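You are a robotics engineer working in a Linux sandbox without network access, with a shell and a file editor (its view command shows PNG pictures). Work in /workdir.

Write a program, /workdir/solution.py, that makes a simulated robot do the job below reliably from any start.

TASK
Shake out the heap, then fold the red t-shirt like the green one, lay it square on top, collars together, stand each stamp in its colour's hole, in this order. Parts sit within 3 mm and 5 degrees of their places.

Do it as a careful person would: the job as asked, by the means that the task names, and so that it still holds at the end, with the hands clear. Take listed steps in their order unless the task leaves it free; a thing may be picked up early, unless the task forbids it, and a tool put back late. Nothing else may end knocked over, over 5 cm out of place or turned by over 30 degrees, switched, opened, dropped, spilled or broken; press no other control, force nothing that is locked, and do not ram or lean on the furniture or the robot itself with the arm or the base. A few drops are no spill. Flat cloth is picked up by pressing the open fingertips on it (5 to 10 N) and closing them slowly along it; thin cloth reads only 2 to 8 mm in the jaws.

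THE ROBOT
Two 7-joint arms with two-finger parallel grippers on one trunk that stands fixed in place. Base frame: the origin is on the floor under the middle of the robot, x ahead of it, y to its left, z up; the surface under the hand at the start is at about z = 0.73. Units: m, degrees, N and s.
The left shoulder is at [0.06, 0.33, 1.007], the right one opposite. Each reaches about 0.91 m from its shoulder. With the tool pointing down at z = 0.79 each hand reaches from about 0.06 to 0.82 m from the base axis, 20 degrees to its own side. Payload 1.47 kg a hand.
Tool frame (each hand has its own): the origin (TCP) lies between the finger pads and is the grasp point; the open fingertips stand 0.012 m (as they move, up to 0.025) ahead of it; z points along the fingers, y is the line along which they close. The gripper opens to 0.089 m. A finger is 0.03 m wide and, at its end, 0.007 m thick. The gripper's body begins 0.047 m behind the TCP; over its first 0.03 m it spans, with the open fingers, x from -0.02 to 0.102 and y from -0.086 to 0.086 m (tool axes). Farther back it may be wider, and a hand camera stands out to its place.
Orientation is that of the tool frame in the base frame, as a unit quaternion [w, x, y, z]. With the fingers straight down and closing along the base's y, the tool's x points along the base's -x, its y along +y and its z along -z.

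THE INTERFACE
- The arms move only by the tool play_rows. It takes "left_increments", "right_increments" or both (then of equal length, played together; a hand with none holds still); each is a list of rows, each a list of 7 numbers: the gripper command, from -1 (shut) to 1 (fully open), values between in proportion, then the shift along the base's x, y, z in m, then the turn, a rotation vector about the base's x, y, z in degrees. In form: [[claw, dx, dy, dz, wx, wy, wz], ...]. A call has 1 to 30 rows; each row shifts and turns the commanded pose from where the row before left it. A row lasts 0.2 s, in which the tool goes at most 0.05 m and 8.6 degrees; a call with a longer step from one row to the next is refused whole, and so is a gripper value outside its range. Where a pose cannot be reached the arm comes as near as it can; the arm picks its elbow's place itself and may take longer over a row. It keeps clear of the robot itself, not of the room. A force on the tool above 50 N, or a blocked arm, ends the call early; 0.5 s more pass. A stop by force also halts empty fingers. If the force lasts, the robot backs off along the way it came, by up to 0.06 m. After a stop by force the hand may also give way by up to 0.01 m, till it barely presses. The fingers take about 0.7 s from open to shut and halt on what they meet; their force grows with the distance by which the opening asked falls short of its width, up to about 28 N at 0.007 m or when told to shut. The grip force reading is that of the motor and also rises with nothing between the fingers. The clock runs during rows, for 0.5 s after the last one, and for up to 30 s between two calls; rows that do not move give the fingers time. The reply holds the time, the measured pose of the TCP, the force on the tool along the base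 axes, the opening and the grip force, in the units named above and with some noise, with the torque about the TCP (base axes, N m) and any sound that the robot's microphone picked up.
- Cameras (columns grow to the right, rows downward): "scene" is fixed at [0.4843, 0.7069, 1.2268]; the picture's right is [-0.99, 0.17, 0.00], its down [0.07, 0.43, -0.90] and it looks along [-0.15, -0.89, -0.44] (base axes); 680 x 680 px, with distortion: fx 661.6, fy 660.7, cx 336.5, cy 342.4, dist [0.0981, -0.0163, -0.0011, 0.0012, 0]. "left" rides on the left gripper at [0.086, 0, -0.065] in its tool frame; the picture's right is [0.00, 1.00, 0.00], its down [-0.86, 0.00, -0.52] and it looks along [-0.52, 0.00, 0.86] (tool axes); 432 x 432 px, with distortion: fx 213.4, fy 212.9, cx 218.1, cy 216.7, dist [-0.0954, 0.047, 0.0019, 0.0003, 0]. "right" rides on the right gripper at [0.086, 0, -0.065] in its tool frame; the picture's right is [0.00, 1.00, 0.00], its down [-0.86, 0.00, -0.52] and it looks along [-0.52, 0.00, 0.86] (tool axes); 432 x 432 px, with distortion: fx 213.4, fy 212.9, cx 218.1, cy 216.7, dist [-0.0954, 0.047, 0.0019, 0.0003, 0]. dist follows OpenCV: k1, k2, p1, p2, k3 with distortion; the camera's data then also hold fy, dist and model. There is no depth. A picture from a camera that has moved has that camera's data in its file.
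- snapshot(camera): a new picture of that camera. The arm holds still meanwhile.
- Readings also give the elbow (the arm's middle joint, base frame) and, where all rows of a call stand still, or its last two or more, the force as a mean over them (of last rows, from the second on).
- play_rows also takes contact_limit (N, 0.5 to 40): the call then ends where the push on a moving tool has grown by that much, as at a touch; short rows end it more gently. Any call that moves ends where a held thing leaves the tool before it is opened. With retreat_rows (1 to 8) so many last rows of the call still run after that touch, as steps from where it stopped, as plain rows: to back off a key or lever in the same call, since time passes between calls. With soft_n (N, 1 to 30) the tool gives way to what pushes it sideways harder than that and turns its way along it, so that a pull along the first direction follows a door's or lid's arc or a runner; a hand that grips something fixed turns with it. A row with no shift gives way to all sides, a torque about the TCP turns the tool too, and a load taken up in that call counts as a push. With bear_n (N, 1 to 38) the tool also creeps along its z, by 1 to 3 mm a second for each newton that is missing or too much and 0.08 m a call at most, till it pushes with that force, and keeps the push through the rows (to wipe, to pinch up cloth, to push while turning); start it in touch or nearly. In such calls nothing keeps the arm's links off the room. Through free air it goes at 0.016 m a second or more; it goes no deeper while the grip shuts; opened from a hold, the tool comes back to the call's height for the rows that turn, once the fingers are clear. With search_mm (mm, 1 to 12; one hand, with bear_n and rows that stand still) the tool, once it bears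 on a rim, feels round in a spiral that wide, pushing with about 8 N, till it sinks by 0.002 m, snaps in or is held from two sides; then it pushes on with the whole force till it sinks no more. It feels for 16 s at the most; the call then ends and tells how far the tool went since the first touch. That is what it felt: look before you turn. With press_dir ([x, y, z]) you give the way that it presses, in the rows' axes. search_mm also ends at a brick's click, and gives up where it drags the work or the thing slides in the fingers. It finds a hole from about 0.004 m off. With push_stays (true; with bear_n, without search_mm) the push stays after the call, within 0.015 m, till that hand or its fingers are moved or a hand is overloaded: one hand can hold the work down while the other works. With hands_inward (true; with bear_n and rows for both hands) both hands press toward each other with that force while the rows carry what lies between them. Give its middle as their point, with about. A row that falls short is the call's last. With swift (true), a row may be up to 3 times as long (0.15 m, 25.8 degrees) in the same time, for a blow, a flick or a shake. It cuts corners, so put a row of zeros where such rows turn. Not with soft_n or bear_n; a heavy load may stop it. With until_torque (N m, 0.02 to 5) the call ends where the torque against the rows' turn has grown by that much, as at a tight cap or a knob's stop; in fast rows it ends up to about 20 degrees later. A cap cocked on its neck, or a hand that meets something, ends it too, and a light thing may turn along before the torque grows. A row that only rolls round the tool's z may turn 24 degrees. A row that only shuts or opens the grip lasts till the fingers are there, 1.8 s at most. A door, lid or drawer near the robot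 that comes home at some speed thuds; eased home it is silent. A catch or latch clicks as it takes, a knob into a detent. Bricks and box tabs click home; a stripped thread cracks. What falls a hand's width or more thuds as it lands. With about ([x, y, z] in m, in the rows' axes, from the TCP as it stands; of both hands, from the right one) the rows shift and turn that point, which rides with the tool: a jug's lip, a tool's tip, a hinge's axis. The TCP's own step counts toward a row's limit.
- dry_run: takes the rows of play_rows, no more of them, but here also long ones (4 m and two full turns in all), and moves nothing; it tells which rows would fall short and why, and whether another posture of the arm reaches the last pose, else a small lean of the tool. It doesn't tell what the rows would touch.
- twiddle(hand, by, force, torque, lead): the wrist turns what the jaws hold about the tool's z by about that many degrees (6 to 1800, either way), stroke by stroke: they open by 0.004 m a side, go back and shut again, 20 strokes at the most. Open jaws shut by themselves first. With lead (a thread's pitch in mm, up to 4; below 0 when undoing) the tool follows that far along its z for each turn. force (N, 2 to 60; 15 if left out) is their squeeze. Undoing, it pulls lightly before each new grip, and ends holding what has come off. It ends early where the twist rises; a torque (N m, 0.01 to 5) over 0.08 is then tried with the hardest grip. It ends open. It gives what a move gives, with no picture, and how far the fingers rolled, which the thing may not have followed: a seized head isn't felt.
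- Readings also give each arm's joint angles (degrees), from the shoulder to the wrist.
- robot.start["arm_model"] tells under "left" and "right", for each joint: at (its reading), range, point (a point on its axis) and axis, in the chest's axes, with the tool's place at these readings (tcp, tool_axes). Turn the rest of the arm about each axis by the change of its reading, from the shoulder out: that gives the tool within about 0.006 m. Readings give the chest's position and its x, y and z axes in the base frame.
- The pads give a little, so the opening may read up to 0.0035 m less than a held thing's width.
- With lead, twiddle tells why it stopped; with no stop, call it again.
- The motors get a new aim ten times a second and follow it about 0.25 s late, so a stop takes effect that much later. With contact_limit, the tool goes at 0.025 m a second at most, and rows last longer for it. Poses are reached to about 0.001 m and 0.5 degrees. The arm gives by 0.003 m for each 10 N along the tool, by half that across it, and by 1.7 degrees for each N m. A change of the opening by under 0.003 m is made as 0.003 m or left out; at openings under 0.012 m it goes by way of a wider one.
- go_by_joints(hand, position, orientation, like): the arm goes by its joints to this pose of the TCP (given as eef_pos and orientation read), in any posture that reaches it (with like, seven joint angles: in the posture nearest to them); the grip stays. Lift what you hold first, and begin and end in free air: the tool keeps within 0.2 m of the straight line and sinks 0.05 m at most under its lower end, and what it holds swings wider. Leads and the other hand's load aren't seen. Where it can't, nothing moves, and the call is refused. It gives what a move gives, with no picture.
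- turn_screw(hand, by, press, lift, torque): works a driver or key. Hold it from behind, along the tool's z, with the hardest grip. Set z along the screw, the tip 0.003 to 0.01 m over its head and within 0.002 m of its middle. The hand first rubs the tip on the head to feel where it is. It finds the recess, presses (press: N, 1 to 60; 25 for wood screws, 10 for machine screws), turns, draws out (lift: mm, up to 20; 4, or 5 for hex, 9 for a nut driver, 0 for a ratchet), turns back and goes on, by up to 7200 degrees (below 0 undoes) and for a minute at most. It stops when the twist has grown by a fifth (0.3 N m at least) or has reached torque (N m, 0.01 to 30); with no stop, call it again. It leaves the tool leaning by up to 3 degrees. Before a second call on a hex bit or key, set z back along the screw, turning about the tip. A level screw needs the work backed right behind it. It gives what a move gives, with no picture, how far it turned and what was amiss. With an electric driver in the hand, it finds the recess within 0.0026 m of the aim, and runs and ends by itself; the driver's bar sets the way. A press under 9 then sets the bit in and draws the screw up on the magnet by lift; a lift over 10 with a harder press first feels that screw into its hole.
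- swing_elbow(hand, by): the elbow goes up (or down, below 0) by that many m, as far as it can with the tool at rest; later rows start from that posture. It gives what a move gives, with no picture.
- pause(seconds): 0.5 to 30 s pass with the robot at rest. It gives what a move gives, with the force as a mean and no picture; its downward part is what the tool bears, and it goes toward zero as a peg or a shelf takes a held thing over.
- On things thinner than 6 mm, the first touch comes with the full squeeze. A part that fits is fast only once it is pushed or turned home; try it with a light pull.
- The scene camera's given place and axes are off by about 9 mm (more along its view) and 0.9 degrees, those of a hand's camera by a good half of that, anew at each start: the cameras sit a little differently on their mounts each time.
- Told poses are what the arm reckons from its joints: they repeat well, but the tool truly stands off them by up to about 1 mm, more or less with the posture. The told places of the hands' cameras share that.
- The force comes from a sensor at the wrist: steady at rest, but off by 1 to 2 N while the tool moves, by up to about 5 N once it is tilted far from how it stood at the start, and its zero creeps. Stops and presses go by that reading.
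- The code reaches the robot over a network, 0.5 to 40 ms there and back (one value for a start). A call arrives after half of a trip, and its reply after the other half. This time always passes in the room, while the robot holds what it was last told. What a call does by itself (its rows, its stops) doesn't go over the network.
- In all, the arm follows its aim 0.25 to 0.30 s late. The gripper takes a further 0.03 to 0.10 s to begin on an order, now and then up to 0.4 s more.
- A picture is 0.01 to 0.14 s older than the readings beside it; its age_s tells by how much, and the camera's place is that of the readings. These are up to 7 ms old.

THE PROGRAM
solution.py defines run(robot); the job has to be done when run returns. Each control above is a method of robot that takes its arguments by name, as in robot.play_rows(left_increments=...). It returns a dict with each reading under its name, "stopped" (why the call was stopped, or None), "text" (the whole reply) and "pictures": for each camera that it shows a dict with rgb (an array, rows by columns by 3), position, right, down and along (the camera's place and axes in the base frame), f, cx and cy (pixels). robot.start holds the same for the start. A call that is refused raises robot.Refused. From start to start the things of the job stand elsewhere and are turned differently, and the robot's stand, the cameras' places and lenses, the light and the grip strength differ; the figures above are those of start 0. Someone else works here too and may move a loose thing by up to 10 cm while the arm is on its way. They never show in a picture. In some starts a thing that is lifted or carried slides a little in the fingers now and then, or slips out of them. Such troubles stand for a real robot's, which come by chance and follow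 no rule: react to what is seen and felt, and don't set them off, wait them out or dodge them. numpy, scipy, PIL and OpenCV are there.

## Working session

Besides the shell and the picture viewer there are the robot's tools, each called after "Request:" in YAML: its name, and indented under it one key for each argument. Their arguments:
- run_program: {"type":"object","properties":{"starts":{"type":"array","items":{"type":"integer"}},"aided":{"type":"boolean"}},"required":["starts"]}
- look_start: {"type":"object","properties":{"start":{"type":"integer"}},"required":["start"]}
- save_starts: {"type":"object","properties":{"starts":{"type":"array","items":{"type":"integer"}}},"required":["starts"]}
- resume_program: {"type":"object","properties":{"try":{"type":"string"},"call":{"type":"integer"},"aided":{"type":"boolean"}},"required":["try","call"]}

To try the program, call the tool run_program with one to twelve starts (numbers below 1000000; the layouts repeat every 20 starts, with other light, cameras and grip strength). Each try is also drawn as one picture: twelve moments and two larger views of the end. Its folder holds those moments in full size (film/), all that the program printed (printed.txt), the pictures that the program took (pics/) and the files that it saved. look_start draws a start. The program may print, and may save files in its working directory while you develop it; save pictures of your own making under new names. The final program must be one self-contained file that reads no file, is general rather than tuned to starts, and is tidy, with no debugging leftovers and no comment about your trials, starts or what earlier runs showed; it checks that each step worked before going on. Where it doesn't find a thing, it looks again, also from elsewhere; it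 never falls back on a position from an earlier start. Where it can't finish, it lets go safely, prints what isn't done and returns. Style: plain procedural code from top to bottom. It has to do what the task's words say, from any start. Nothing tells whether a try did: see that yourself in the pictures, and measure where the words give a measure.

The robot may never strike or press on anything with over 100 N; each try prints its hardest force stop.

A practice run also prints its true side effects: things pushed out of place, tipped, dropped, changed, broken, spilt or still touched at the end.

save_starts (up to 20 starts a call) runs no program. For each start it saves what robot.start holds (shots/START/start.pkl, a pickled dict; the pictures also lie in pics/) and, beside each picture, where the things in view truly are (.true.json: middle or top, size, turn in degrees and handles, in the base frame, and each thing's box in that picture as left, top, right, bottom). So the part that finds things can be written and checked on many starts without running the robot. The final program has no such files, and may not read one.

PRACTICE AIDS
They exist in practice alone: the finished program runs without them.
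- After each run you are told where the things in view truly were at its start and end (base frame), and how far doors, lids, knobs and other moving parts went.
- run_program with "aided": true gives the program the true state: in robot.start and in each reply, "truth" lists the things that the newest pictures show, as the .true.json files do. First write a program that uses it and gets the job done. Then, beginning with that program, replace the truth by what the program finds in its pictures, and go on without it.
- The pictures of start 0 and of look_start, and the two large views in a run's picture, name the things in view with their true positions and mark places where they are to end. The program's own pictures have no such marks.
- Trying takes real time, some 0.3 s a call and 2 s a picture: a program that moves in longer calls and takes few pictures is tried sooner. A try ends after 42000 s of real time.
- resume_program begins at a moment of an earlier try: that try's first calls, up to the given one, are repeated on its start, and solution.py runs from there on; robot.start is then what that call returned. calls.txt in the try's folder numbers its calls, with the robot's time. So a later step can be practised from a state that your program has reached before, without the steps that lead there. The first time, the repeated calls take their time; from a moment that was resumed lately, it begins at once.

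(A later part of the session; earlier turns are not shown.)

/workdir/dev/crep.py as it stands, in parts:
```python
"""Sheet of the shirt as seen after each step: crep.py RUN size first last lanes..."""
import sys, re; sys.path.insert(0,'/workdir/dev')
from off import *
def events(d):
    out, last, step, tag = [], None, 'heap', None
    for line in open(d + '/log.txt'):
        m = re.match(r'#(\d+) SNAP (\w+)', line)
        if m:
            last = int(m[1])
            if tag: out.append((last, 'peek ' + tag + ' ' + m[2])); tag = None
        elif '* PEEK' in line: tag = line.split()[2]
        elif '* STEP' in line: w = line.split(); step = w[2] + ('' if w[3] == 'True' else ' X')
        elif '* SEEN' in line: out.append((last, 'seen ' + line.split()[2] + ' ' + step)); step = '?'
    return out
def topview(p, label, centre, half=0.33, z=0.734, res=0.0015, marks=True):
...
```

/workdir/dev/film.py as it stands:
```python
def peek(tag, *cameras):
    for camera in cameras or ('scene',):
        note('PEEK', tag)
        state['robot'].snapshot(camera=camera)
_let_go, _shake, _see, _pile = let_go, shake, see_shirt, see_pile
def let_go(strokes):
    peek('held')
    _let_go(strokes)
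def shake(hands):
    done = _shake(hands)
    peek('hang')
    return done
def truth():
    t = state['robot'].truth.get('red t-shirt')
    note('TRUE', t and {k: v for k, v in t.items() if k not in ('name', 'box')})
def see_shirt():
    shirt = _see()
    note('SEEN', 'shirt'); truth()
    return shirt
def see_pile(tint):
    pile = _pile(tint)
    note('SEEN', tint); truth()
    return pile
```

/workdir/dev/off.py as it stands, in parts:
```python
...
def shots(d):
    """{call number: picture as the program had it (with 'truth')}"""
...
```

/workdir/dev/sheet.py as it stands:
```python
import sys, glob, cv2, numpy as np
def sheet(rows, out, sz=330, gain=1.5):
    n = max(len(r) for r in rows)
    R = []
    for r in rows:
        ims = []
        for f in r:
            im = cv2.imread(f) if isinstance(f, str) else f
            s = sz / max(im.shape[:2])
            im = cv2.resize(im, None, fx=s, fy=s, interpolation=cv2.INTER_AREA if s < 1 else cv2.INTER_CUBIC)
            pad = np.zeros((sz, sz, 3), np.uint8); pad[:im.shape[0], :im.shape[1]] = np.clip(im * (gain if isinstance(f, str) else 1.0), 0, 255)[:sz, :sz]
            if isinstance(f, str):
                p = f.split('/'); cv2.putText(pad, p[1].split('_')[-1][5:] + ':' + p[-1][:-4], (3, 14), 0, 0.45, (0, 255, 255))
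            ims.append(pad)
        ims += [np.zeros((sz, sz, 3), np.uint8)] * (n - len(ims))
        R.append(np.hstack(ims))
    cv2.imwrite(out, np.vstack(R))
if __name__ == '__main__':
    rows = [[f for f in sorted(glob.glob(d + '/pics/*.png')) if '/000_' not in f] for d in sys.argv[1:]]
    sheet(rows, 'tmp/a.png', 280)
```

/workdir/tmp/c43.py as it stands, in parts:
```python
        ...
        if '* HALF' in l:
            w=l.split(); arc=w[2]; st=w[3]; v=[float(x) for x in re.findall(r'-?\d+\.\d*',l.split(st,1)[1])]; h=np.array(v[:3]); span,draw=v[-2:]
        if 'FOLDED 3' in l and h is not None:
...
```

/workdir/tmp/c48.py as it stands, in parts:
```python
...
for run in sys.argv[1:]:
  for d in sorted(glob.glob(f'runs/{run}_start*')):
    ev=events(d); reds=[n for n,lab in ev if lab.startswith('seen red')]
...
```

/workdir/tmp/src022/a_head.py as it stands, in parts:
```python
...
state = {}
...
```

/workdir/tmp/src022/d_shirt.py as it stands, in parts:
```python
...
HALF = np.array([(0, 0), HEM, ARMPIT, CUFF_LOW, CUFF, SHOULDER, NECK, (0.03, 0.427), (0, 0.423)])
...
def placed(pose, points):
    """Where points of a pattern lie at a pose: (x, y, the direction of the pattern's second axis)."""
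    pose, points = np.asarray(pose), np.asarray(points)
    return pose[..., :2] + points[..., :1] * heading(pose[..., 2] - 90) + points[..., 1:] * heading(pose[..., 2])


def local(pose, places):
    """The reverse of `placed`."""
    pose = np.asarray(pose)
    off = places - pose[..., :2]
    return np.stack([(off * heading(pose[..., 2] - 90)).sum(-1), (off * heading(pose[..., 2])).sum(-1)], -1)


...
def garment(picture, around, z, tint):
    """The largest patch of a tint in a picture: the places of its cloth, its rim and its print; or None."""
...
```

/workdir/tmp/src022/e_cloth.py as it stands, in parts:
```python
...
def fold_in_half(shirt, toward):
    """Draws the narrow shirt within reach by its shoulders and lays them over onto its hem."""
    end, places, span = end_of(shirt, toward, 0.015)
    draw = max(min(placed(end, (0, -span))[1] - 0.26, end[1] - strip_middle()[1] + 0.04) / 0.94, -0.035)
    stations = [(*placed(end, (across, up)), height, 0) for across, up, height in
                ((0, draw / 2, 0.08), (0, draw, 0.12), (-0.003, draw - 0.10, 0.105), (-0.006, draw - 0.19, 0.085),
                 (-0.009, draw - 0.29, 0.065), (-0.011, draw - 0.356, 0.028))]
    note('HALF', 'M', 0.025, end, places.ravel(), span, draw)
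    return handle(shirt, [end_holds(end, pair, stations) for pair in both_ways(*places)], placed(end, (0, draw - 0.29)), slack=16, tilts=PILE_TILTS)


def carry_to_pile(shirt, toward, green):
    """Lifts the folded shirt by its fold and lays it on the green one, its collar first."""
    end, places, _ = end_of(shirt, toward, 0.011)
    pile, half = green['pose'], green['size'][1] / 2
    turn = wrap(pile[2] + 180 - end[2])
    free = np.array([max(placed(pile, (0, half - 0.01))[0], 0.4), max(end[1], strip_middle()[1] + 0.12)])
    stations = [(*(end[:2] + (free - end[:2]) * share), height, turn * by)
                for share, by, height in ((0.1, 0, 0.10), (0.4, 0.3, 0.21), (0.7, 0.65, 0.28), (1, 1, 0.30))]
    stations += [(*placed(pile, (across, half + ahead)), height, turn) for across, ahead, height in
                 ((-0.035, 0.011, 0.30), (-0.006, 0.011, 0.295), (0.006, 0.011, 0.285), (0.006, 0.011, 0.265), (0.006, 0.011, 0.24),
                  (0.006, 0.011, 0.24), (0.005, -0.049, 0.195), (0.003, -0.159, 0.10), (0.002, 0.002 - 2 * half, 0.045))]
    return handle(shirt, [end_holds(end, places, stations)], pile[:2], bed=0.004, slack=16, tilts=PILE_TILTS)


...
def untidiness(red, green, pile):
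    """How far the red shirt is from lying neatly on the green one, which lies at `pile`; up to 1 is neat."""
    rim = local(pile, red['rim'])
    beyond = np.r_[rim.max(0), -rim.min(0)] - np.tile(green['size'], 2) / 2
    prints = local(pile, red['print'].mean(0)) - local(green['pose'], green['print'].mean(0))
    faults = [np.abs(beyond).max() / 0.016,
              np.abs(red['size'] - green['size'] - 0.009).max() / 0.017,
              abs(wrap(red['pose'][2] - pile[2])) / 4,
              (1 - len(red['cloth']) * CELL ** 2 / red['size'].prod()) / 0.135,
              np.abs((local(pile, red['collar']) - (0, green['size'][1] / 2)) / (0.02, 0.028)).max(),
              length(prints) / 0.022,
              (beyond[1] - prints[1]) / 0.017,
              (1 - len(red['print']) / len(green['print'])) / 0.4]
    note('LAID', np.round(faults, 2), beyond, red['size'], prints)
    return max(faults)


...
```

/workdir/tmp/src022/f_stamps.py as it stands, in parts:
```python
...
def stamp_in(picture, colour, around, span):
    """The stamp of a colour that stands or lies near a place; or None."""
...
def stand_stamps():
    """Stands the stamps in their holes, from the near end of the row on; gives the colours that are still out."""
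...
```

View /workdir/tmp/a.png

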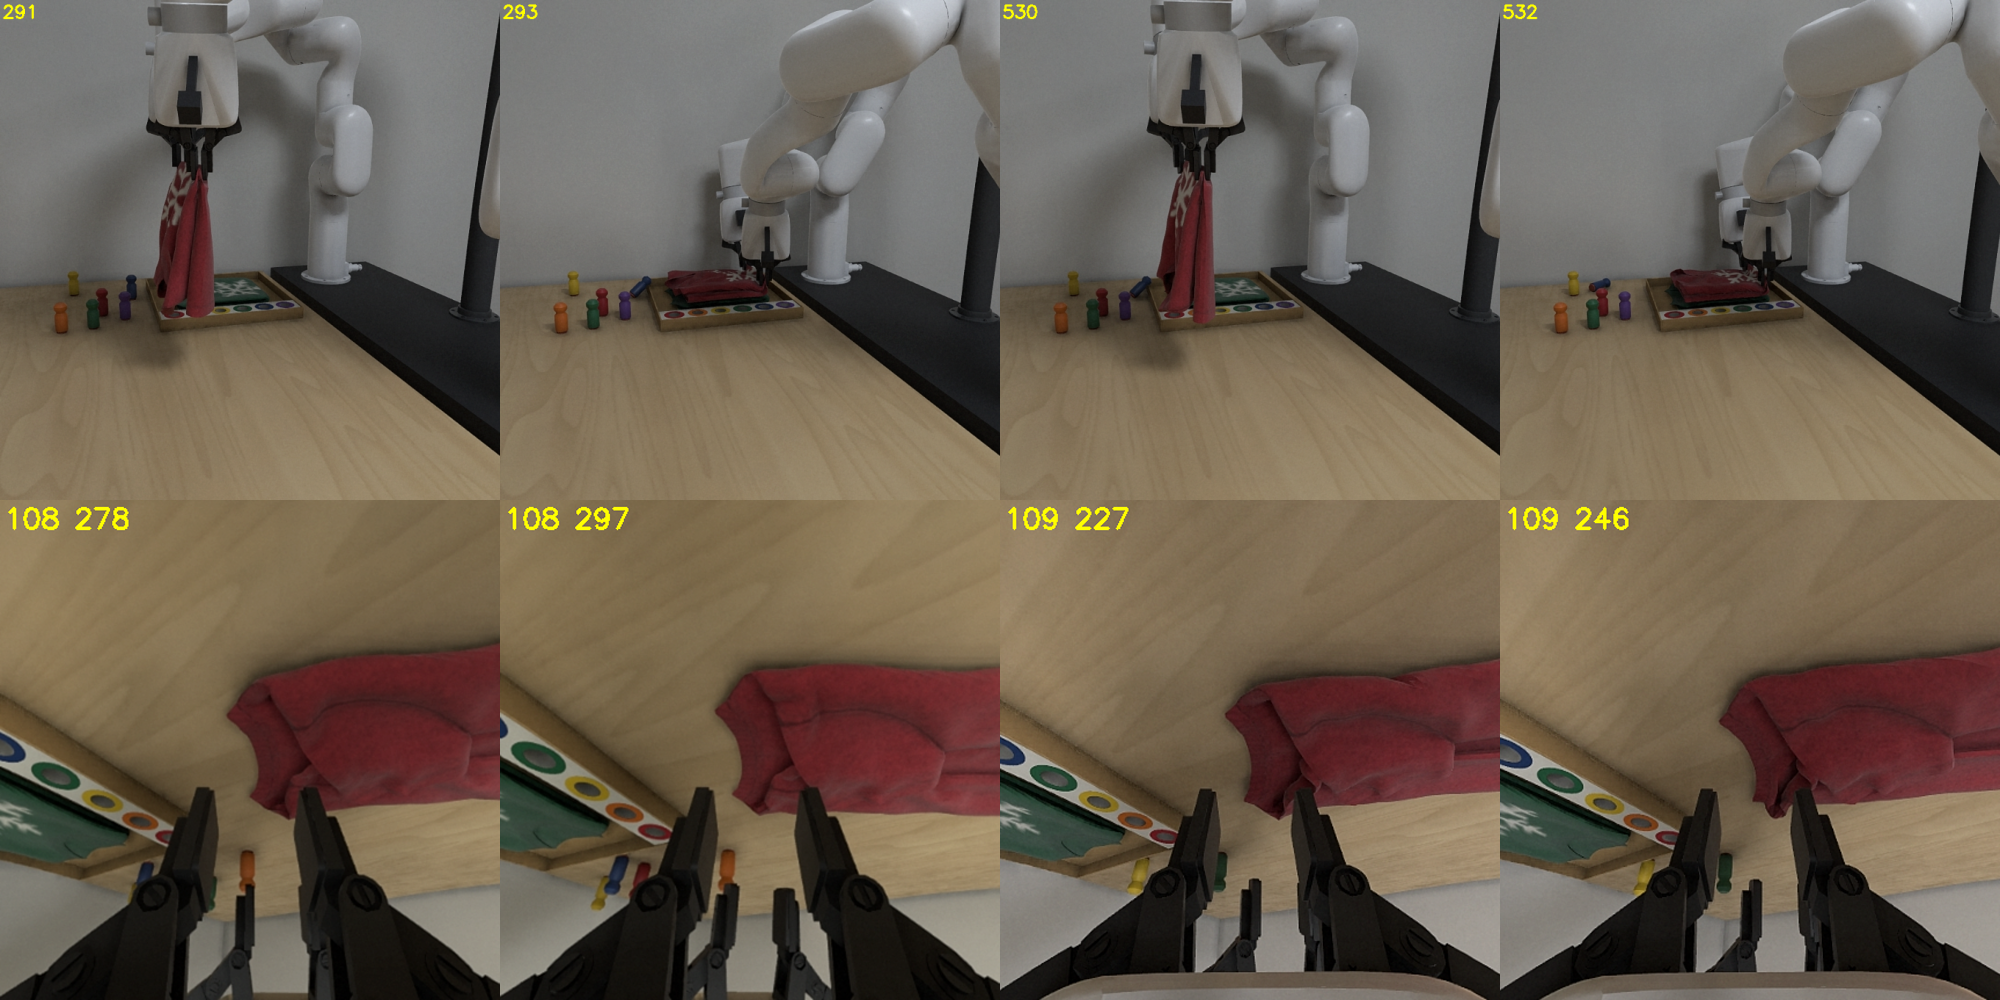

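```bash
cd /workdir; cat > tmp/c49.py <<'E'
import sys; sys.path.insert(0,'/workdir/dev')
from crep import *
ims=[]
for run in sys.argv[1:]:
  for d in sorted(glob.glob(f'runs/{run}_start*')):
    S=shots(d); L=open(d+'/log.txt').read().split('\n'); last=None
    for i,l in enumerate(L):
        m=re.match(r'#(\d+) SNAP left',l)
        if m: last=int(m[1])
        if '* HALF' in l:
            w=l.split(); v=[float(x) for x in re.findall(r'-?\d+\.\d*',l.split(w[3],1)[1])]; end=np.array(v[:3]); pl=np.reshape(v[3:7],(2,2))
            sh=garment(S[last],placed(end,(0,-0.22)),0.734,'red'); rim=local(end,sh['rim'])
            dep=[[rim[np.abs(rim[:,0]-s*(pl[0,0]+o))<0.004,1].max(initial=-0.099)-pl[0,1] for o in (-0.01,0,0.01)] for s in (1,-1)]
            pr=[x for x in L[i:i+22] if 'play_rows n=5' in x][0]; ws=re.findall(r'w=([\d.]+)',pr); ps=[np.array(x.split(),float) for x in re.findall(r'\| [lr] \[(.*?)\]',pr)]
            Js=re.findall(r'J=\[(.*?)\]',pr)
            print(d[5:].replace('_start','/').ljust(8),'half %.3f'%pl[0,0],'near',np.round(dep[0],3),'far',np.round(dep[1],3),'w',ws,'tcp',[np.round(local(end,p[:2])-(0,pl[0,1]),3).tolist() for p in ps],'J1',Js[0].split(',')[0])
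E
python3 tmp/c49.py 022 021 | cut -c1-220
```

```text
022/100  half 0.067 near [0.027 0.017 0.008] far [0.021 0.014 0.009] w ['0.0039', '0.0048'] tcp [[0.063, -0.0], [-0.064, -0.001]] J1 145
022/100  half 0.065 near [0.025 0.021 0.013] far [0.019 0.01  0.005] w ['0.0032', '0.0039'] tcp [[0.06, -0.0], [-0.06, -0.001]] J1 149
022/102  half 0.064 near [0.019 0.022 0.013] far [0.012 0.008 0.004] w ['0.0023', '0.0031'] tcp [[0.062, -0.001], [-0.06, -0.001]] J1 -17
022/102  half 0.065 near [0.022 0.018 0.006] far [0.021 0.013 0.009] w ['0.0012', '0.0035'] tcp [[0.061, -0.0], [-0.063, -0.0]] J1 -16
022/104  half 0.064 near [0.022 0.018 0.002] far [0.017 0.01  0.006] w ['0.0016', '0.0043'] tcp [[0.06, 0.0], [-0.061, -0.0]] J1 -16
022/104  half 0.064 near [0.026 0.021 0.014] far [ 0.023  0.012 -0.003] w ['0.0039', '0.0031'] tcp [[0.062, -0.001], [-0.059, -0.001]] J1 -19
022/107  half 0.068 near [0.025 0.017 0.011] far [0.018 0.011 0.008] w ['0.0023', '0.0023'] tcp [[0.064, -0.001], [-0.064, -0.002]] J1 131
022/107  half 0.067 near [0.023 0.013 0.008] far [0.025 0.015 0.012] w ['0.0027', '0.0027'] tcp [[0.063, 0.0], [-0.063, -0.001]] J1 128
022/108  half 0.067 near [0.016 0.01  0.004] far [0.022 0.019 0.012] w ['0.0', '0.0025'] tcp [[0.063, 0.0], [-0.062, 0.0]] J1 137
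022/108  half 0.068 near [0.023 0.016 0.011] far [0.022 0.013 0.003] w ['0.0', '0.0031'] tcp [[0.064, -0.0], [-0.064, -0.001]] J1 147
022/108  half 0.066 near [0.019 0.015 0.013] far [0.013 0.013 0.001] w ['0.0031', '0.0031'] tcp [[0.062, -0.0], [-0.062, -0.0]] J1 150
022/108  half 0.067 near [0.025 0.024 0.016] far [0.01  0.008 0.004] w ['0.0036', '0.0036'] tcp [[0.063, -0.0], [-0.063, -0.0]] J1 148
022/109  half 0.068 near [0.019 0.01  0.003] far [0.029 0.019 0.011] w ['0.0', '0.0053'] tcp [[0.064, 0.001], [-0.064, -0.001]] J1 135
022/109  half 0.068 near [0.023 0.019 0.012] far [0.02  0.011 0.009] w ['0.0027', '0.0047'] tcp [[0.064, 0.001], [-0.064, -0.001]] J1 136
022/109  half 0.069 near [0.029 0.016 0.009] far [0.019 0.014 0.009] w ['0.0047', '0.004'] tcp [[0.065, 0.0], [-0.065, -0.0]] J1 135
022/110  half 0.067 near [0.025 0.017 0.009] far [0.019 0.012 0.01 ] w ['0.004', '0.0036'] tcp [[0.066, -0.0], [-0.062, -0.001]] J1 -21
022/110  half 0.064 near [0.021 0.019 0.007] far [0.014 0.009 0.007] w ['0.004', '0.0032'] tcp [[0.06, -0.0], [-0.06, 0.0]] J1 143
022/111  half 0.065 near [0.015 0.018 0.008] far [0.017 0.011 0.008] w ['0.0029', '0.0032'] tcp [[0.061, -0.001], [-0.063, 0.0]] J1 33
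022/111  half 0.064 near [0.027 0.015 0.004] far [0.021 0.016 0.012] w ['0.0036', '0.0044'] tcp [[0.06, -0.0], [-0.062, -0.0]] J1 -20
022/112  half 0.069 near [0.022 0.01  0.002] far [0.024 0.019 0.012] w ['0.0032', '0.0044'] tcp [[0.065, -0.001], [-0.067, 0.0]] J1 32
022/114  half 0.065 near [0.022 0.022 0.006] far [0.012 0.007 0.005] w ['0.0044', '0.002'] tcp [[0.06, -0.0], [-0.061, -0.001]] J1 148
022/114  half 0.064 near [0.023 0.018 0.011] far [0.019 0.013 0.007] w ['0.0023', '0.0029'] tcp [[0.06, 0.0], [-0.06, -0.001]] J1 134
022/116  half 0.064 near [0.02  0.019 0.008] far [0.02  0.015 0.004] w ['0.0016', '0.0035'] tcp [[0.063, -0.001], [-0.06, -0.001]] J1 -16
022/133  half 0.067 near [0.015 0.017 0.014] far [0.017 0.013 0.011] w ['0.0029', '0.006'] tcp [[0.063, -0.001], [-0.065, -0.001]] J1 41
022/133  half 0.065 near [0.021 0.018 0.007] far [0.019 0.014 0.01 ] w ['0.0036', '0.004'] tcp [[0.061, 0.001], [-0.065, 0.0]] J1 140
021/101  half 0.067 near [0.027 0.02  0.009] far [0.017 0.012 0.004] w ['0.0028', '0.0035'] tcp [[0.063, -0.001], [-0.064, -0.001]] J1 32
021/101  half 0.068 near [0.027 0.018 0.013] far [0.017 0.012 0.007] w ['0.0032', '0.0035'] tcp [[0.064, -0.0], [-0.064, -0.001]] J1 148
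021/103  half 0.067 near [0.024 0.021 0.01 ] far [0.016 0.009 0.007] w ['0.0024', '0.004'] tcp [[0.063, -0.001], [-0.065, -0.0]] J1 42
021/103  half 0.067 near [0.019 0.013 0.008] far [0.024 0.015 0.011] w ['0.0024', '0.004'] tcp [[0.067, -0.0], [-0.062, -0.001]] J1 40
021/105  half 0.069 near [0.02  0.02  0.007] far [0.013 0.011 0.004] w ['0.0036', '0.004'] tcp [[0.067, -0.001], [-0.065, -0.001]] J1 -17
021/105  half 0.069 near [0.027 0.016 0.011] far [0.019 0.014 0.011] w ['0.0036', '0.0056'] tcp [[0.067, -0.0], [-0.065, -0.001]] J1 -20
021/106  half 0.064 near [0.022 0.02  0.007] far [0.016 0.009 0.007] w ['0.0048', '0.0033'] tcp [[0.062, -0.0], [-0.06, -0.001]] J1 -19
021/106  half 0.071 near [0.028 0.017 0.01 ] far [0.021 0.013 0.009] w ['0.0019', '0.0037'] tcp [[0.067, -0.001], [-0.069, -0.0]] J1 32
021/106  half 0.067 near [0.024 0.021 0.013] far [0.011 0.008 0.006] w ['0.003', '0.0037'] tcp [[0.065, -0.001], [-0.063, -0.002]] J1 -18
021/113  half 0.067 near [0.022 0.014 0.006] far [0.02  0.016 0.011] w ['0.0022', '0.0041'] tcp [[0.062, -0.0], [-0.066, 0.0]] J1 -14
021/113  half 0.071 near [0.027 0.02  0.012] far [0.015 0.009 0.001] w ['0.0041', '0.003'] tcp [[0.067, 0.0], [-0.071, 0.0]] J1 -19
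021/92   half 0.069 near [0.023 0.023 0.009] far [0.014 0.008 0.004] w ['0.0009', '0.0033'] tcp [[0.065, -0.001], [-0.067, -0.0]] J1 31
021/92   half 0.072 near [0.03  0.021 0.013] far [0.014 0.009 0.005] w ['0.0029', '0.0029'] tcp [[0.072, -0.0], [-0.071, 0.001]] J1 42
021/94   half 0.068 near [0.026 0.016 0.007] far [0.019 0.015 0.013] w ['0.0035', '0.0041'] tcp [[0.066, 0.0], [-0.066, -0.0]] J1 -15
021/94   half 0.070 near [0.028 0.022 0.015] far [0.015 0.009 0.005] w ['0.0035', '0.0032'] tcp [[0.068, -0.001], [-0.066, -0.001]] J1 -20
021/94   half 0.070 near [0.024 0.018 0.011] far [0.015 0.012 0.007] w ['0.0035', '0.0035'] tcp [[0.07, 0.0], [-0.066, -0.001]] J1 -23
021/95   half 0.075 near [0.025 0.014 0.007] far [0.019 0.016 0.011] w ['0.0036', '0.0036'] tcp [[0.075, -0.0], [-0.076, 0.0]] J1 36
021/95   half 0.071 near [0.02  0.019 0.01 ] far [0.017 0.011 0.008] w ['0.0028', '0.0032'] tcp [[0.069, -0.001], [-0.069, 0.0]] J1 -18
021/95   half 0.072 near [0.026 0.019 0.012] far [0.014 0.011 0.008] w ['0.0028', '0.0036'] tcp [[0.068, 0.001], [-0.068, -0.001]] J1 148
021/96   half 0.068 near [0.016 0.021 0.02 ] far [0.013 0.011 0.008] w ['0.0029', '0.0036'] tcp [[0.064, -0.001], [-0.065, -0.0]] J1 0
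021/97   half 0.068 near [0.025 0.018 0.009] far [0.021 0.012 0.006] w ['0.0021', '0.0029'] tcp [[0.064, -0.001], [-0.066, 0.0]] J1 -16
021/97   half 0.067 near [0.024 0.014 0.01 ] far [0.02  0.016 0.01 ] w ['0.0025', '0.0044'] tcp [[0.062, 0.001], [-0.063, -0.001]] J1 148
021/98   half 0.067 near [0.026 0.017 0.01 ] far [0.022 0.015 0.008] w ['0.0027', '0.0032'] tcp [[0.068, 0.0], [-0.063, -0.001]] J1 39
021/98   half 0.069 near [0.024 0.02  0.014] far [0.016 0.011 0.007] w ['0.0024', '0.0044'] tcp [[0.065, 0.0], [-0.065, -0.001]] J1 150
021/99   half 0.071 near [0.026 0.018 0.011] far [0.016 0.014 0.009] w ['0.0036', '0.0033'] tcp [[0.071, -0.001], [-0.07, -0.0]] J1 38
021/99   half 0.067 near [0.024 0.017 0.006] far [0.017 0.013 0.008] w ['0.004', '0.0036'] tcp [[0.067, -0.001], [-0.064, -0.001]] J1 37
```

```bash
cd /workdir; ls runs/022_start133 runs/022_start133/film; python3 - <<'E'
import cv2,glob,numpy as np,sys
sys.path.insert(0,'dev')
from sheet import sheet
ims=[]
for k in (100,104,108,109,110,114):
    f=sorted(glob.glob(f'runs/022_start{k}/film/*'))
    print(k,[ (x.split('/')[-1],cv2.imread(x).shape) for x in f[-3:] if x.endswith('png')])
E
```

```text
runs/022_start133:
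calls.pkl
calls.txt
film
film.png
log.txt
pics
printed.txt
solution.py

runs/022_start133/film:
00_0s.png
01_71s.png
02_171s.png
03_269s.png
04_383s.png
05_484s.png
06_582s.png
07_698s.png
08_744s.png
09_820s.png
10_903s.png
11_930s.png
100 [('09_766s.png', (400, 640, 3)), ('10_812s.png', (400, 640, 3)), ('11_846s.png', (400, 640, 3))]
104 [('09_917s.png', (400, 640, 3)), ('10_1024s.png', (400, 640, 3)), ('11_1095s.png', (400, 640, 3))]
108 [('09_912s.png', (400, 640, 3)), ('10_974s.png', (400, 640, 3)), ('11_1046s.png', (400, 640, 3))]
109 [('09_796s.png', (400, 640, 3)), ('10_839s.png', (400, 640, 3)), ('11_865s.png', (400, 640, 3))]
110 [('09_802s.png', (400, 640, 3)), ('10_850s.png', (400, 640, 3)), ('11_877s.png', (400, 640, 3))]
114 [('09_838s.png', (400, 640, 3)), ('10_885s.png', (400, 640, 3)), ('11_912s.png', (400, 640, 3))]
```

View /workdir/runs/022_start133/film.png

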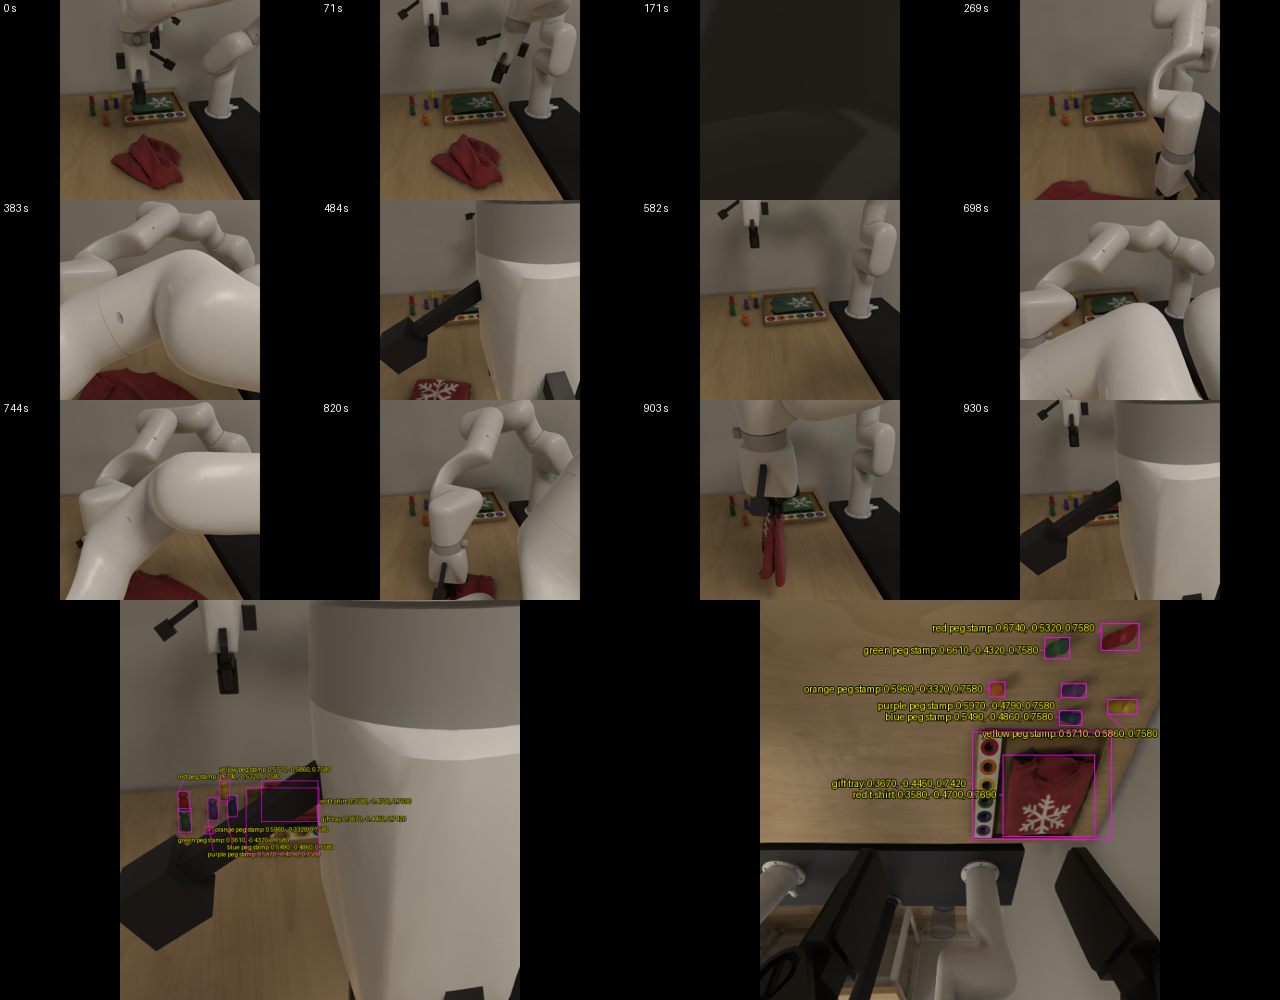

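```bash
cd /workdir; python3 - <<'E'
import cv2,glob,numpy as np,sys
sys.path.insert(0,'dev')
from sheet import sheet
ims=[]
for k in (100,104,108,109,110,114):
    f=sorted(glob.glob(f'runs/022_start{k}/film/*'))[-1]
    a=cv2.imread(f); ims.append(a)
sheet([ims[:3],ims[3:]],'tmp/a.png',640)
E
```

```text
(no output)
```

View /workdir/tmp/a.png

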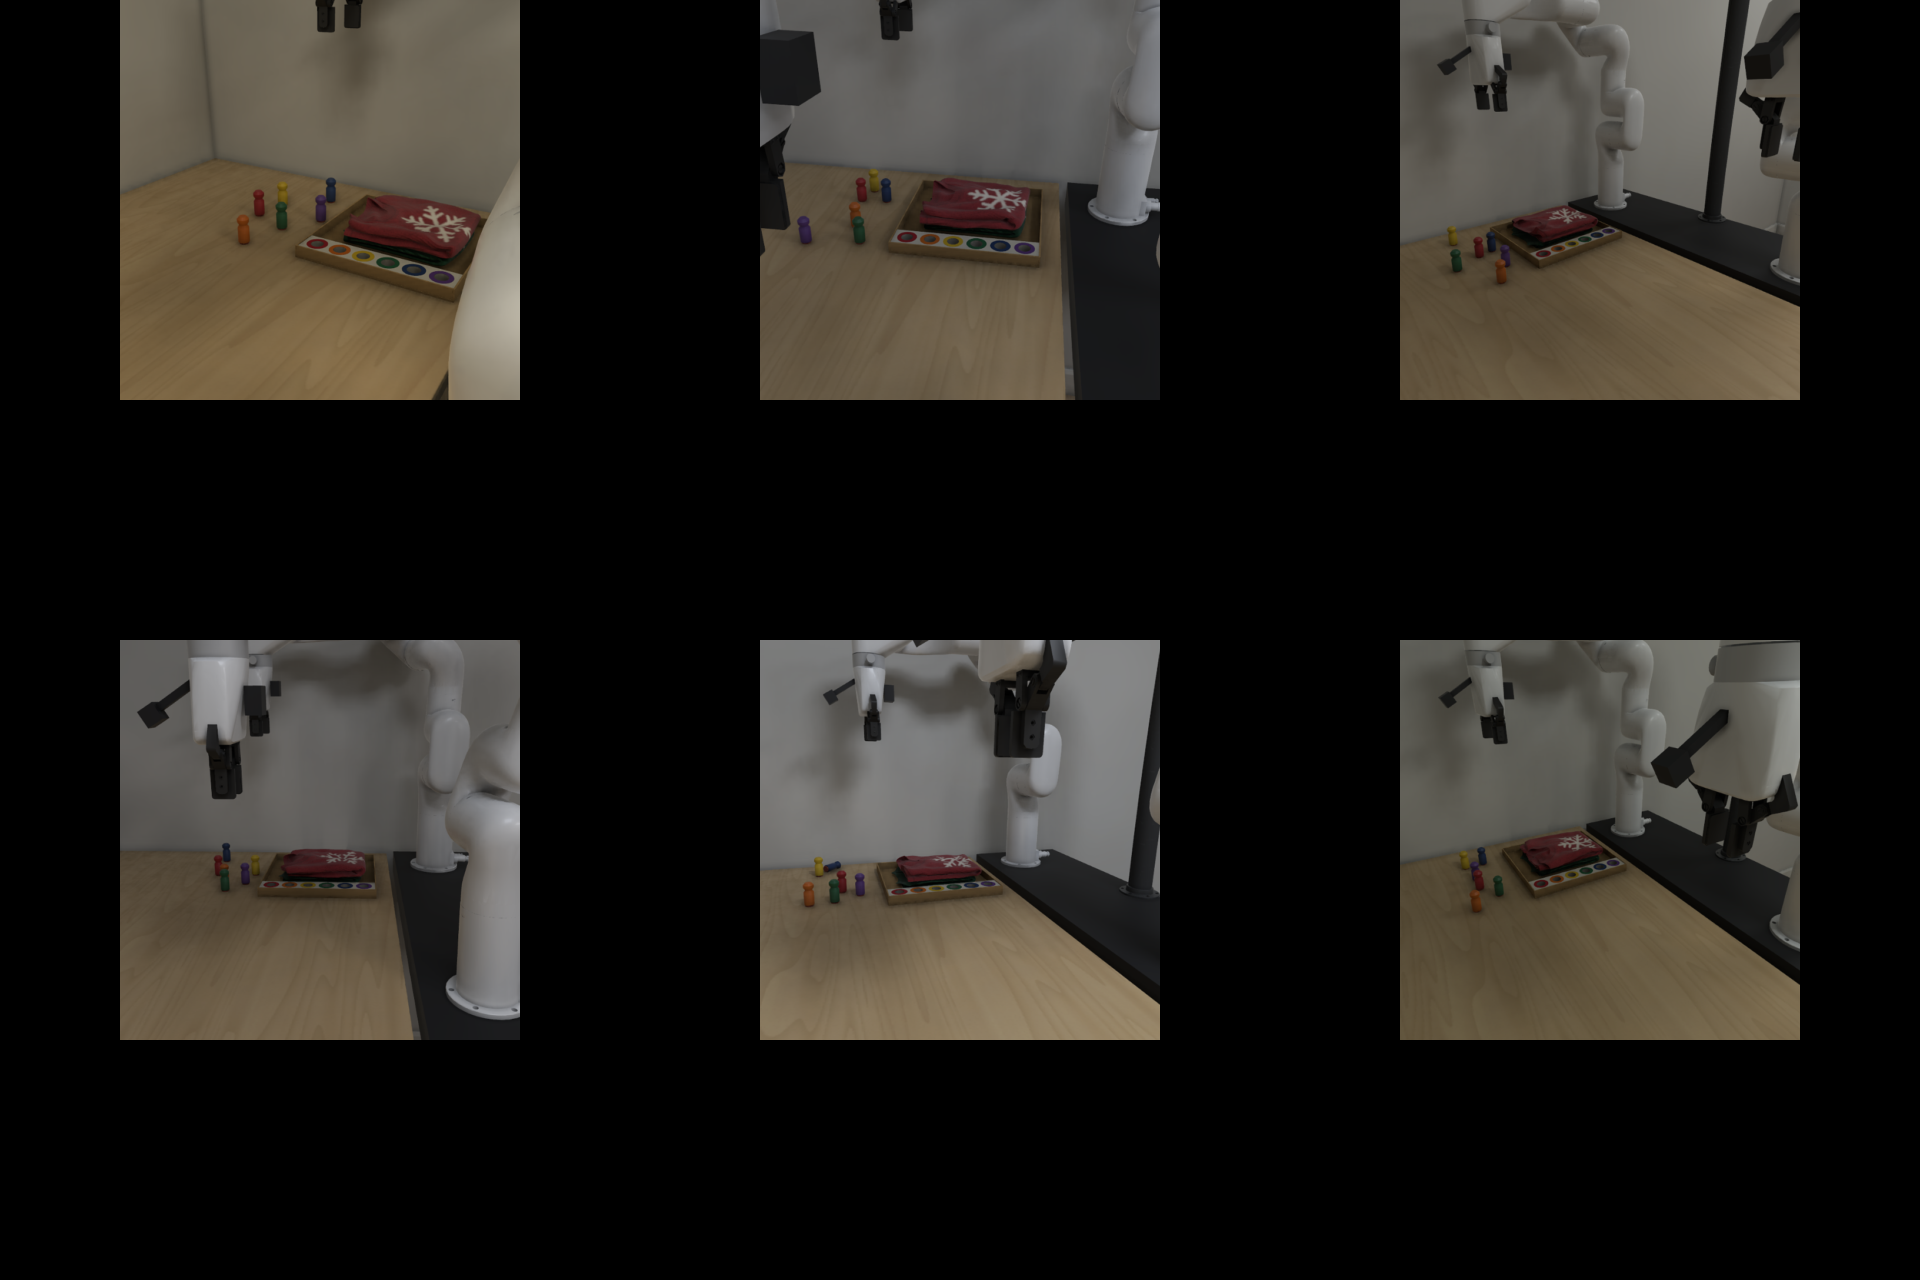

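```bash
cd /workdir; python3 - <<'E'
p='src/e_cloth.py'; s=open(p).read()
def rep(a,b,n=1):
    global s
    assert s.count(a)==n,(a,s.count(a))
    s=s.replace(a,b)
rep("(-0.009, draw - 0.29, 0.065), (-0.011, draw - 0.356, 0.028)","(-0.009, draw - 0.295, 0.065), (-0.012, draw - 0.364, 0.028)")
rep("(0.005, -0.049, 0.195), (0.003, -0.159, 0.10), (0.002, 0.002 - 2 * half, 0.045)","(0.005, -0.048, 0.195), (0.003, -0.155, 0.10), (0.002, 0.007 - 2 * half, 0.045)")
rep("""    rim = local(pile, red['rim'])
    beyond = np.r_[rim.max(0), -rim.min(0)] - np.tile(green['size'], 2) / 2
""","""    rim, size = local(pile, red['rim']), green['size'] + 0.009
    beyond = np.r_[rim.max(0), -rim.min(0)] - np.tile(size, 2) / 2
""")
rep("np.abs(beyond).max() / 0.016","np.abs(beyond).max() / 0.014")
rep("np.abs(red['size'] - green['size'] - 0.009).max() / 0.017","np.abs(red['size'] - size).max() / 0.017")
rep("(0, green['size'][1] / 2)) / (0.02, 0.028)","(0, size[1] / 2)) / (0.02, 0.032)")
rep("(beyond[1] - prints[1]) / 0.017","(beyond[1] - prints[1]) / 0.013")
open(p,'w').write(s)
E
cat dev/resume.py; ls dev; sed -n 1,5p runs/022_start110/calls.txt; grep -n "^#29[6-9]\|^#30[0-9]\|LAID" runs/022_start110/log.txt | cut -c1-150 | head -20; sed -n '300,312p' runs/022_start110/calls.txt | cut -c1-160
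```

```text
"""resume.py TRY CALL experiment.py : builds solution.py for a resume at that call (arms at home)."""
import sys, pickle, glob, subprocess, numpy as np
sys.path.insert(0,'/workdir/dev')
from off import calls
t,n,exp=sys.argv[1],int(sys.argv[2]),sys.argv[3]
st=calls('runs/'+t)[n-1][3]
lit=lambda d:'{'+', '.join('%r: np.array(%r)'%(k,np.asarray(v).tolist()) for k,v in d.items())+'}'
src=''.join(open(f).read() for f in sorted(glob.glob('src/*.py'))+['dev/wrap.py','dev/film.py',exp])
src+=f'''
def resumed(robot):
    start = robot.start
    state.update(robot=robot, reply=start, model=start['arm_model'], chest=np.array(start['chest position']), grips=[], began=time.time(),
                 mount={lit(st['mount'])}, white={lit(st['white'])}, wall={float(st['wall'])}, rings={lit(st['rings'])})
    state['aim'] = {{h: measured(h, at(yaw=180, width=WIDE)) for h in HANDS}}
    job(robot)
def run(robot):
    guarded(resumed, robot)
'''
open('solution.py','w').write(src); compile(src,'s','exec')
base.py
build.sh
cfake.py
crep.py
e1.py
e2.py
e3.py
e4.py
events.py
fake.py
film.py
film2.py
ids.py
kfake.py
kin.py
m_full.py
m_piles.py
m_stamps.py
off.py
resume.py
sheet.py
show.py
srep.py
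steps.sh
vis.py
wrap.py
x1.py
x2.py
xc.py
1 2.3 s play_rows
2 4.2 s play_rows
3 8.3 s go_by_joints
4 9.2 s play_rows
5 9.3 s snapshot
433:#296 go_by_joints n=0 t=472.4 dt=2.5 real=2 | r [ 0.5208 -0.2693  1.1207] w=0.0276 F=[-0.1, 0.4, -0.4] J=[4, -2, 3, 94, 0, 88, 7]
434:#297 go_by_joints n=0 t=476.4 dt=4.0 real=3 | l [0.4398 0.4002 1.0994] w=0.0281 F=[-0.1, 0.1, 0.1] J=[-12, -18, 1, 113, 0, 84, -11]
437:#298 play_rows n=1 t=477.6 dt=1.2 real=1 | r [ 0.5205 -0.2694  1.1208] w=0.0888 F=[-0.2, 0.3, -0.1] J=[4, -2, 3, 94, 0, 88, 7]
438:#299 go_by_joints n=0 t=479.4 dt=1.8 real=1 | r [ 0.3104 -0.163   1.0883] w=0.0888 F=[0.4, 1.1, 0.8] J=[-16, -58, 28, 138, 31, 83, -31]
439:#300 play_rows n=2 t=480.4 dt=1.0 real=1 | r [ 0.3103 -0.1632  1.0892] w=0.0888 F=[0.4, 0.9, 0.5] J=[-15, -58, 28, 138, 31, 83, -31]
440:#301 SNAP right
441:#302 go_by_joints n=0 t=482.4 dt=2.0 real=1 | r [ 0.5208 -0.27    1.1203] w=0.0888 F=[-0.4, 0.2, -0.6] J=[6, -2, 2, 94, 0, 88, 7]
443:#303 go_by_joints n=0 t=484.6 dt=2.2 real=2 | r [ 0.3014 -0.2794  1.0685] w=0.0888 F=[0.1, 0.7, 0.5] J=[-17, -64, 15, 148, 19, 81, -21]
444:#304 play_rows n=2 t=485.5 dt=0.9 real=1 | r [ 0.3016 -0.2792  1.0689] w=0.0888 F=[0.1, 0.8, 0.6] J=[-17, -64, 15, 148, 19, 81, -21]
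445:#305 SNAP right
446:#306 go_by_joints n=0 t=487.7 dt=2.2 real=1 | r [ 0.52   -0.2696  1.12  ] w=0.0888 F=[-0.2, 0.2, -0.2] J=[6, -2, 2, 94, 0, 88, 8]
449:  * LAID [0.54 0.45 0.42 0.57 0.61 0.25 0.18 0.67] [-0.0044 -0.0013  0.006   0.0086] [0.1818 0.2229] [-0.0034 -0.0043]
452:#307 go_by_joints n=0 t=489.6 dt=1.9 real=1 | r [ 0.2998 -0.2797  1.2246] w=0.0888 F=[-0.3, 1.1, 0.5] J=[-20, -50, 12, 115, 15, 100, -19]
453:#308 play_rows n=2 t=490.6 dt=1.0 real=1 | r [ 0.3    -0.2795  1.2253] w=0.0888 F=[0.0, 1.1, 0.3] J=[-20, -50, 12, 115, 15, 100, -19]
454:#309 SNAP right
809:  * LAID [0.89 0.37 0.74 0.57 0.91 0.75 0.46 0.64] [ 0.0077 -0.008  -0.001   0.0143] [0.1831 0.2248] [ 0.0047 -0.0158]
300 480.4 s play_rows
301 480.4 s snapshot
302 482.4 s go_by_joints
303 484.6 s go_by_joints
304 485.5 s play_rows
305 485.6 s snapshot
306 487.7 s go_by_joints
307 489.6 s go_by_joints
308 490.6 s play_rows
309 490.6 s snapshot
310 493.1 s go_by_joints
311 496.3 s play_rows
312 499.0 s go_by_joints
```

```bash
cd /workdir; cat dev/x1.py dev/x2.py | head -40; python3 - <<'E'
import sys; sys.path.insert(0,'/workdir/dev')
import off
from crep import *
off.note=lambda *a: print('  ',*a)
S=shots('runs/022_start110'); rows=[]
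for n in (301,305,309):
    p=S[n]; state['rings']=p['rings']
    print(n,stamp_in(p,'blue',(0.6,-0.27),0.25), p['truth'].get('blue peg stamp'))
    rows.append(topview(p,str(n),(0.53,-0.32),0.08,0.75,0.0004,False)[0])
sheet([rows],'tmp/a.png',400)
E
```

```text
def watched(shirt, options, goal, stops, **planning):
    plan, holds = cloth_plan(options, **planning)
    note('PLAN', {h: w[:, :6].round(3) for h, (w, j) in plan.items()})
    done = pinch(shirt, plan, holds)
    state['shirt place'] = goal
    first = 5
    for stop in stops:
        go(*legs(plan, slice(first, 5 + stop))); first = 5 + stop
        peek('s%d' % stop, 'scene', 'left', 'right')
    go(*legs(plan, slice(first, None)))
    let_go({h: route[-1][:2] - route[-2][:2] for h, (_, _, route) in holds.items()})
    return True
def job(robot):
    global handle
    toward = 242
    state['shirt place'] = np.array([0.53, 0.2])
    shirt = see_shirt()
    shirt = make_fold(shirt, fold_in_half, toward)
    handle = lambda shirt, options, goal, **planning: watched(shirt, options, goal, (2, 4, 8, 11, 12), **planning)
    lay_on_pile(shirt, toward)
HALF_WAY = lambda draw: ((draw / 2, 0.05), (draw, 0.06), (draw - 0.086, 0.07), (draw - 0.196, 0.07), (draw - 0.30, 0.06), (draw - 0.372, 0.028))
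def fold_in_half(shirt, toward):
    end, places, span = end_of(shirt, toward, 0.015)
    draw = max(min(placed(end, (0, -span))[1] - 0.26, end[1] - strip_middle()[1] + 0.04) / 0.94, -0.035) - 0.03
    stations = [(*placed(end, (0, up)), height, 0) for up, height in HALF_WAY(draw)]
    note('HALF', end, places.ravel(), span, draw)
    return handle(shirt, [end_holds(end, pair, stations) for pair in both_ways(*places)], placed(end, (0, draw - 0.275)), slack=16, tilts=PILE_TILTS)
def watched(shirt, options, goal, stops, **planning):
    plan, holds = cloth_plan(options, **planning)
    done = pinch(shirt, plan, holds)
    state['shirt place'] = goal
    first = 5
    for stop in stops:
        go(*legs(plan, slice(first, 5 + stop))); first = 5 + stop
        peek('s%d' % stop, 'scene', 'left', 'right')
    go(*legs(plan, slice(first, None)))
    let_go({h: route[-1][:2] - route[-2][:2] for h, (_, _, route) in holds.items()})
    return True
def job(robot):
    global handle
   match blue [0.31, 0.78, 0.79]
301 (array([ 0.536 , -0.3281]), array([-0.6228, -0.7824, -0.    ])) {'name': 'blue peg stamp', 'centre': [0.529, -0.325, 0.754], 'size': [0.022, 0.022, 0.056], 'yaw': -76.0, 'tilt': 52, 'foot_top_z': [0.727, 0.781]}
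   match blue [0.4, 0.68, 0.69]
305 (array([ 0.5309, -0.3278]), array([ 0.8026,  0.5965, -0.    ])) {'name': 'blue peg stamp', 'centre': [0.529, -0.325, 0.754], 'size': [0.022, 0.022, 0.056], 'yaw': -76.0, 'tilt': 52, 'foot_top_z': [0.727, 0.781]}
   match blue [0.46, 0.67, 0.69]
309 (array([ 0.5289, -0.3268]), array([ 0.8424,  0.5388, -0.    ])) {'name': 'blue peg stamp', 'centre': [0.529, -0.325, 0.754], 'size': [0.022, 0.022, 0.056], 'yaw': -76.0, 'tilt': 52, 'foot_top_z': [0.727, 0.781]}
```

View /workdir/tmp/a.png

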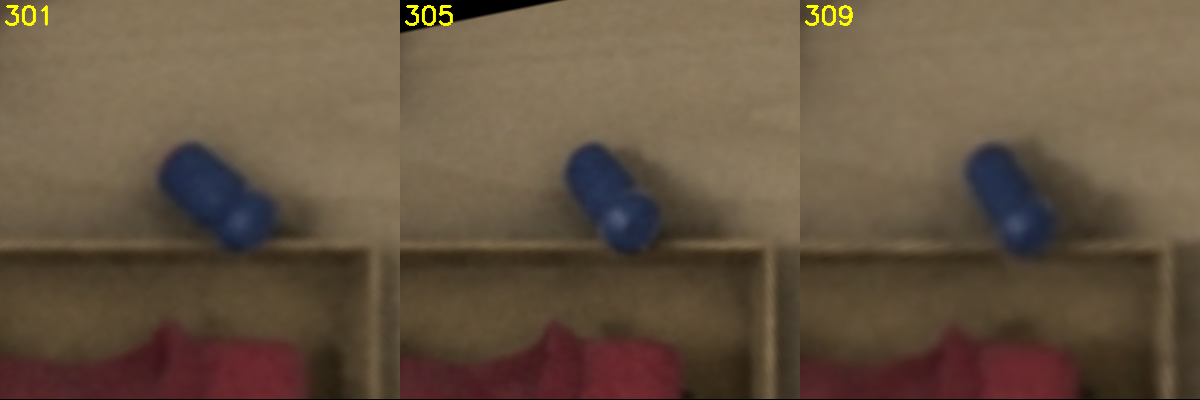

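```bash
cd /workdir; cat > dev/x3.py <<'E'
def job(robot):
    print('missing', stand_stamps())
E
python3 dev/resume.py 022_start110 306 dev/x3.py
```

```text
(no output)
```

Request:
resume_program:
  try: "022_start110"
  call: 306
  aided: true

```text
start 110: the program ran to its end; ended at 1279 s after 565 calls; force stops 0; side effects: none; picture: runs/023_start110/film.png
truly, at the start (base frame, m): red t-shirt middle [0.414, 0.167, 0.758], its own corners (two of the hem, then the upper outer ends) [[0.358, 0.202, 0.732], [0.361, 0.111, 0.732], [0.382, 0.076, 0.731], [0.395, 0.258, 0.731]], the middle of its top edge [0.503, 0.118, 0.732], 20% lying open; red peg stamp middle [0.613, -0.223, 0.758], turned -87.0 degrees; orange peg stamp middle [0.685, -0.152, 0.758], turned -106.0 degrees; yellow peg stamp middle [0.673, -0.377, 0.758], turned -90.0 degrees; green peg stamp middle [0.63, -0.156, 0.758], turned -74.0 degrees; blue peg stamp middle [0.55, -0.313, 0.758], turned -58.0 degrees; purple peg stamp middle [0.571, -0.189, 0.758], turned -102.0 degrees; folded green t-shirt middle [0.367, -0.268, 0.744], turned -91.0 degrees; gift tray middle [0.367, -0.245, 0.742], turned -90.0 degrees
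truly, at the end (base frame, m): red t-shirt middle [0.354, -0.263, 0.769], its own corners (two of the hem, then the upper outer ends) [[0.449, -0.239, 0.766], [0.442, -0.302, 0.764], [0.407, -0.256, 0.791], [0.366, -0.295, 0.763]], the middle of its top edge [0.463, -0.254, 0.759], 26% lying open; red peg stamp middle [0.481, -0.126, 0.762], turned -86.0 degrees; orange peg stamp middle [0.435, -0.126, 0.762], turned -46.0 degrees; yellow peg stamp middle [0.389, -0.126, 0.762], turned -135.0 degrees; green peg stamp middle [0.343, -0.126, 0.762], turned -121.0 degrees; blue peg stamp middle [0.53, -0.325, 0.754], turned -77.0 degrees; purple peg stamp middle [0.251, -0.126, 0.762], turned -85.0 degrees; folded green t-shirt middle [0.367, -0.267, 0.744], turned -91.0 degrees; gift tray middle [0.367, -0.243, 0.742], turned -90.0 degrees
missing ['blue']
```

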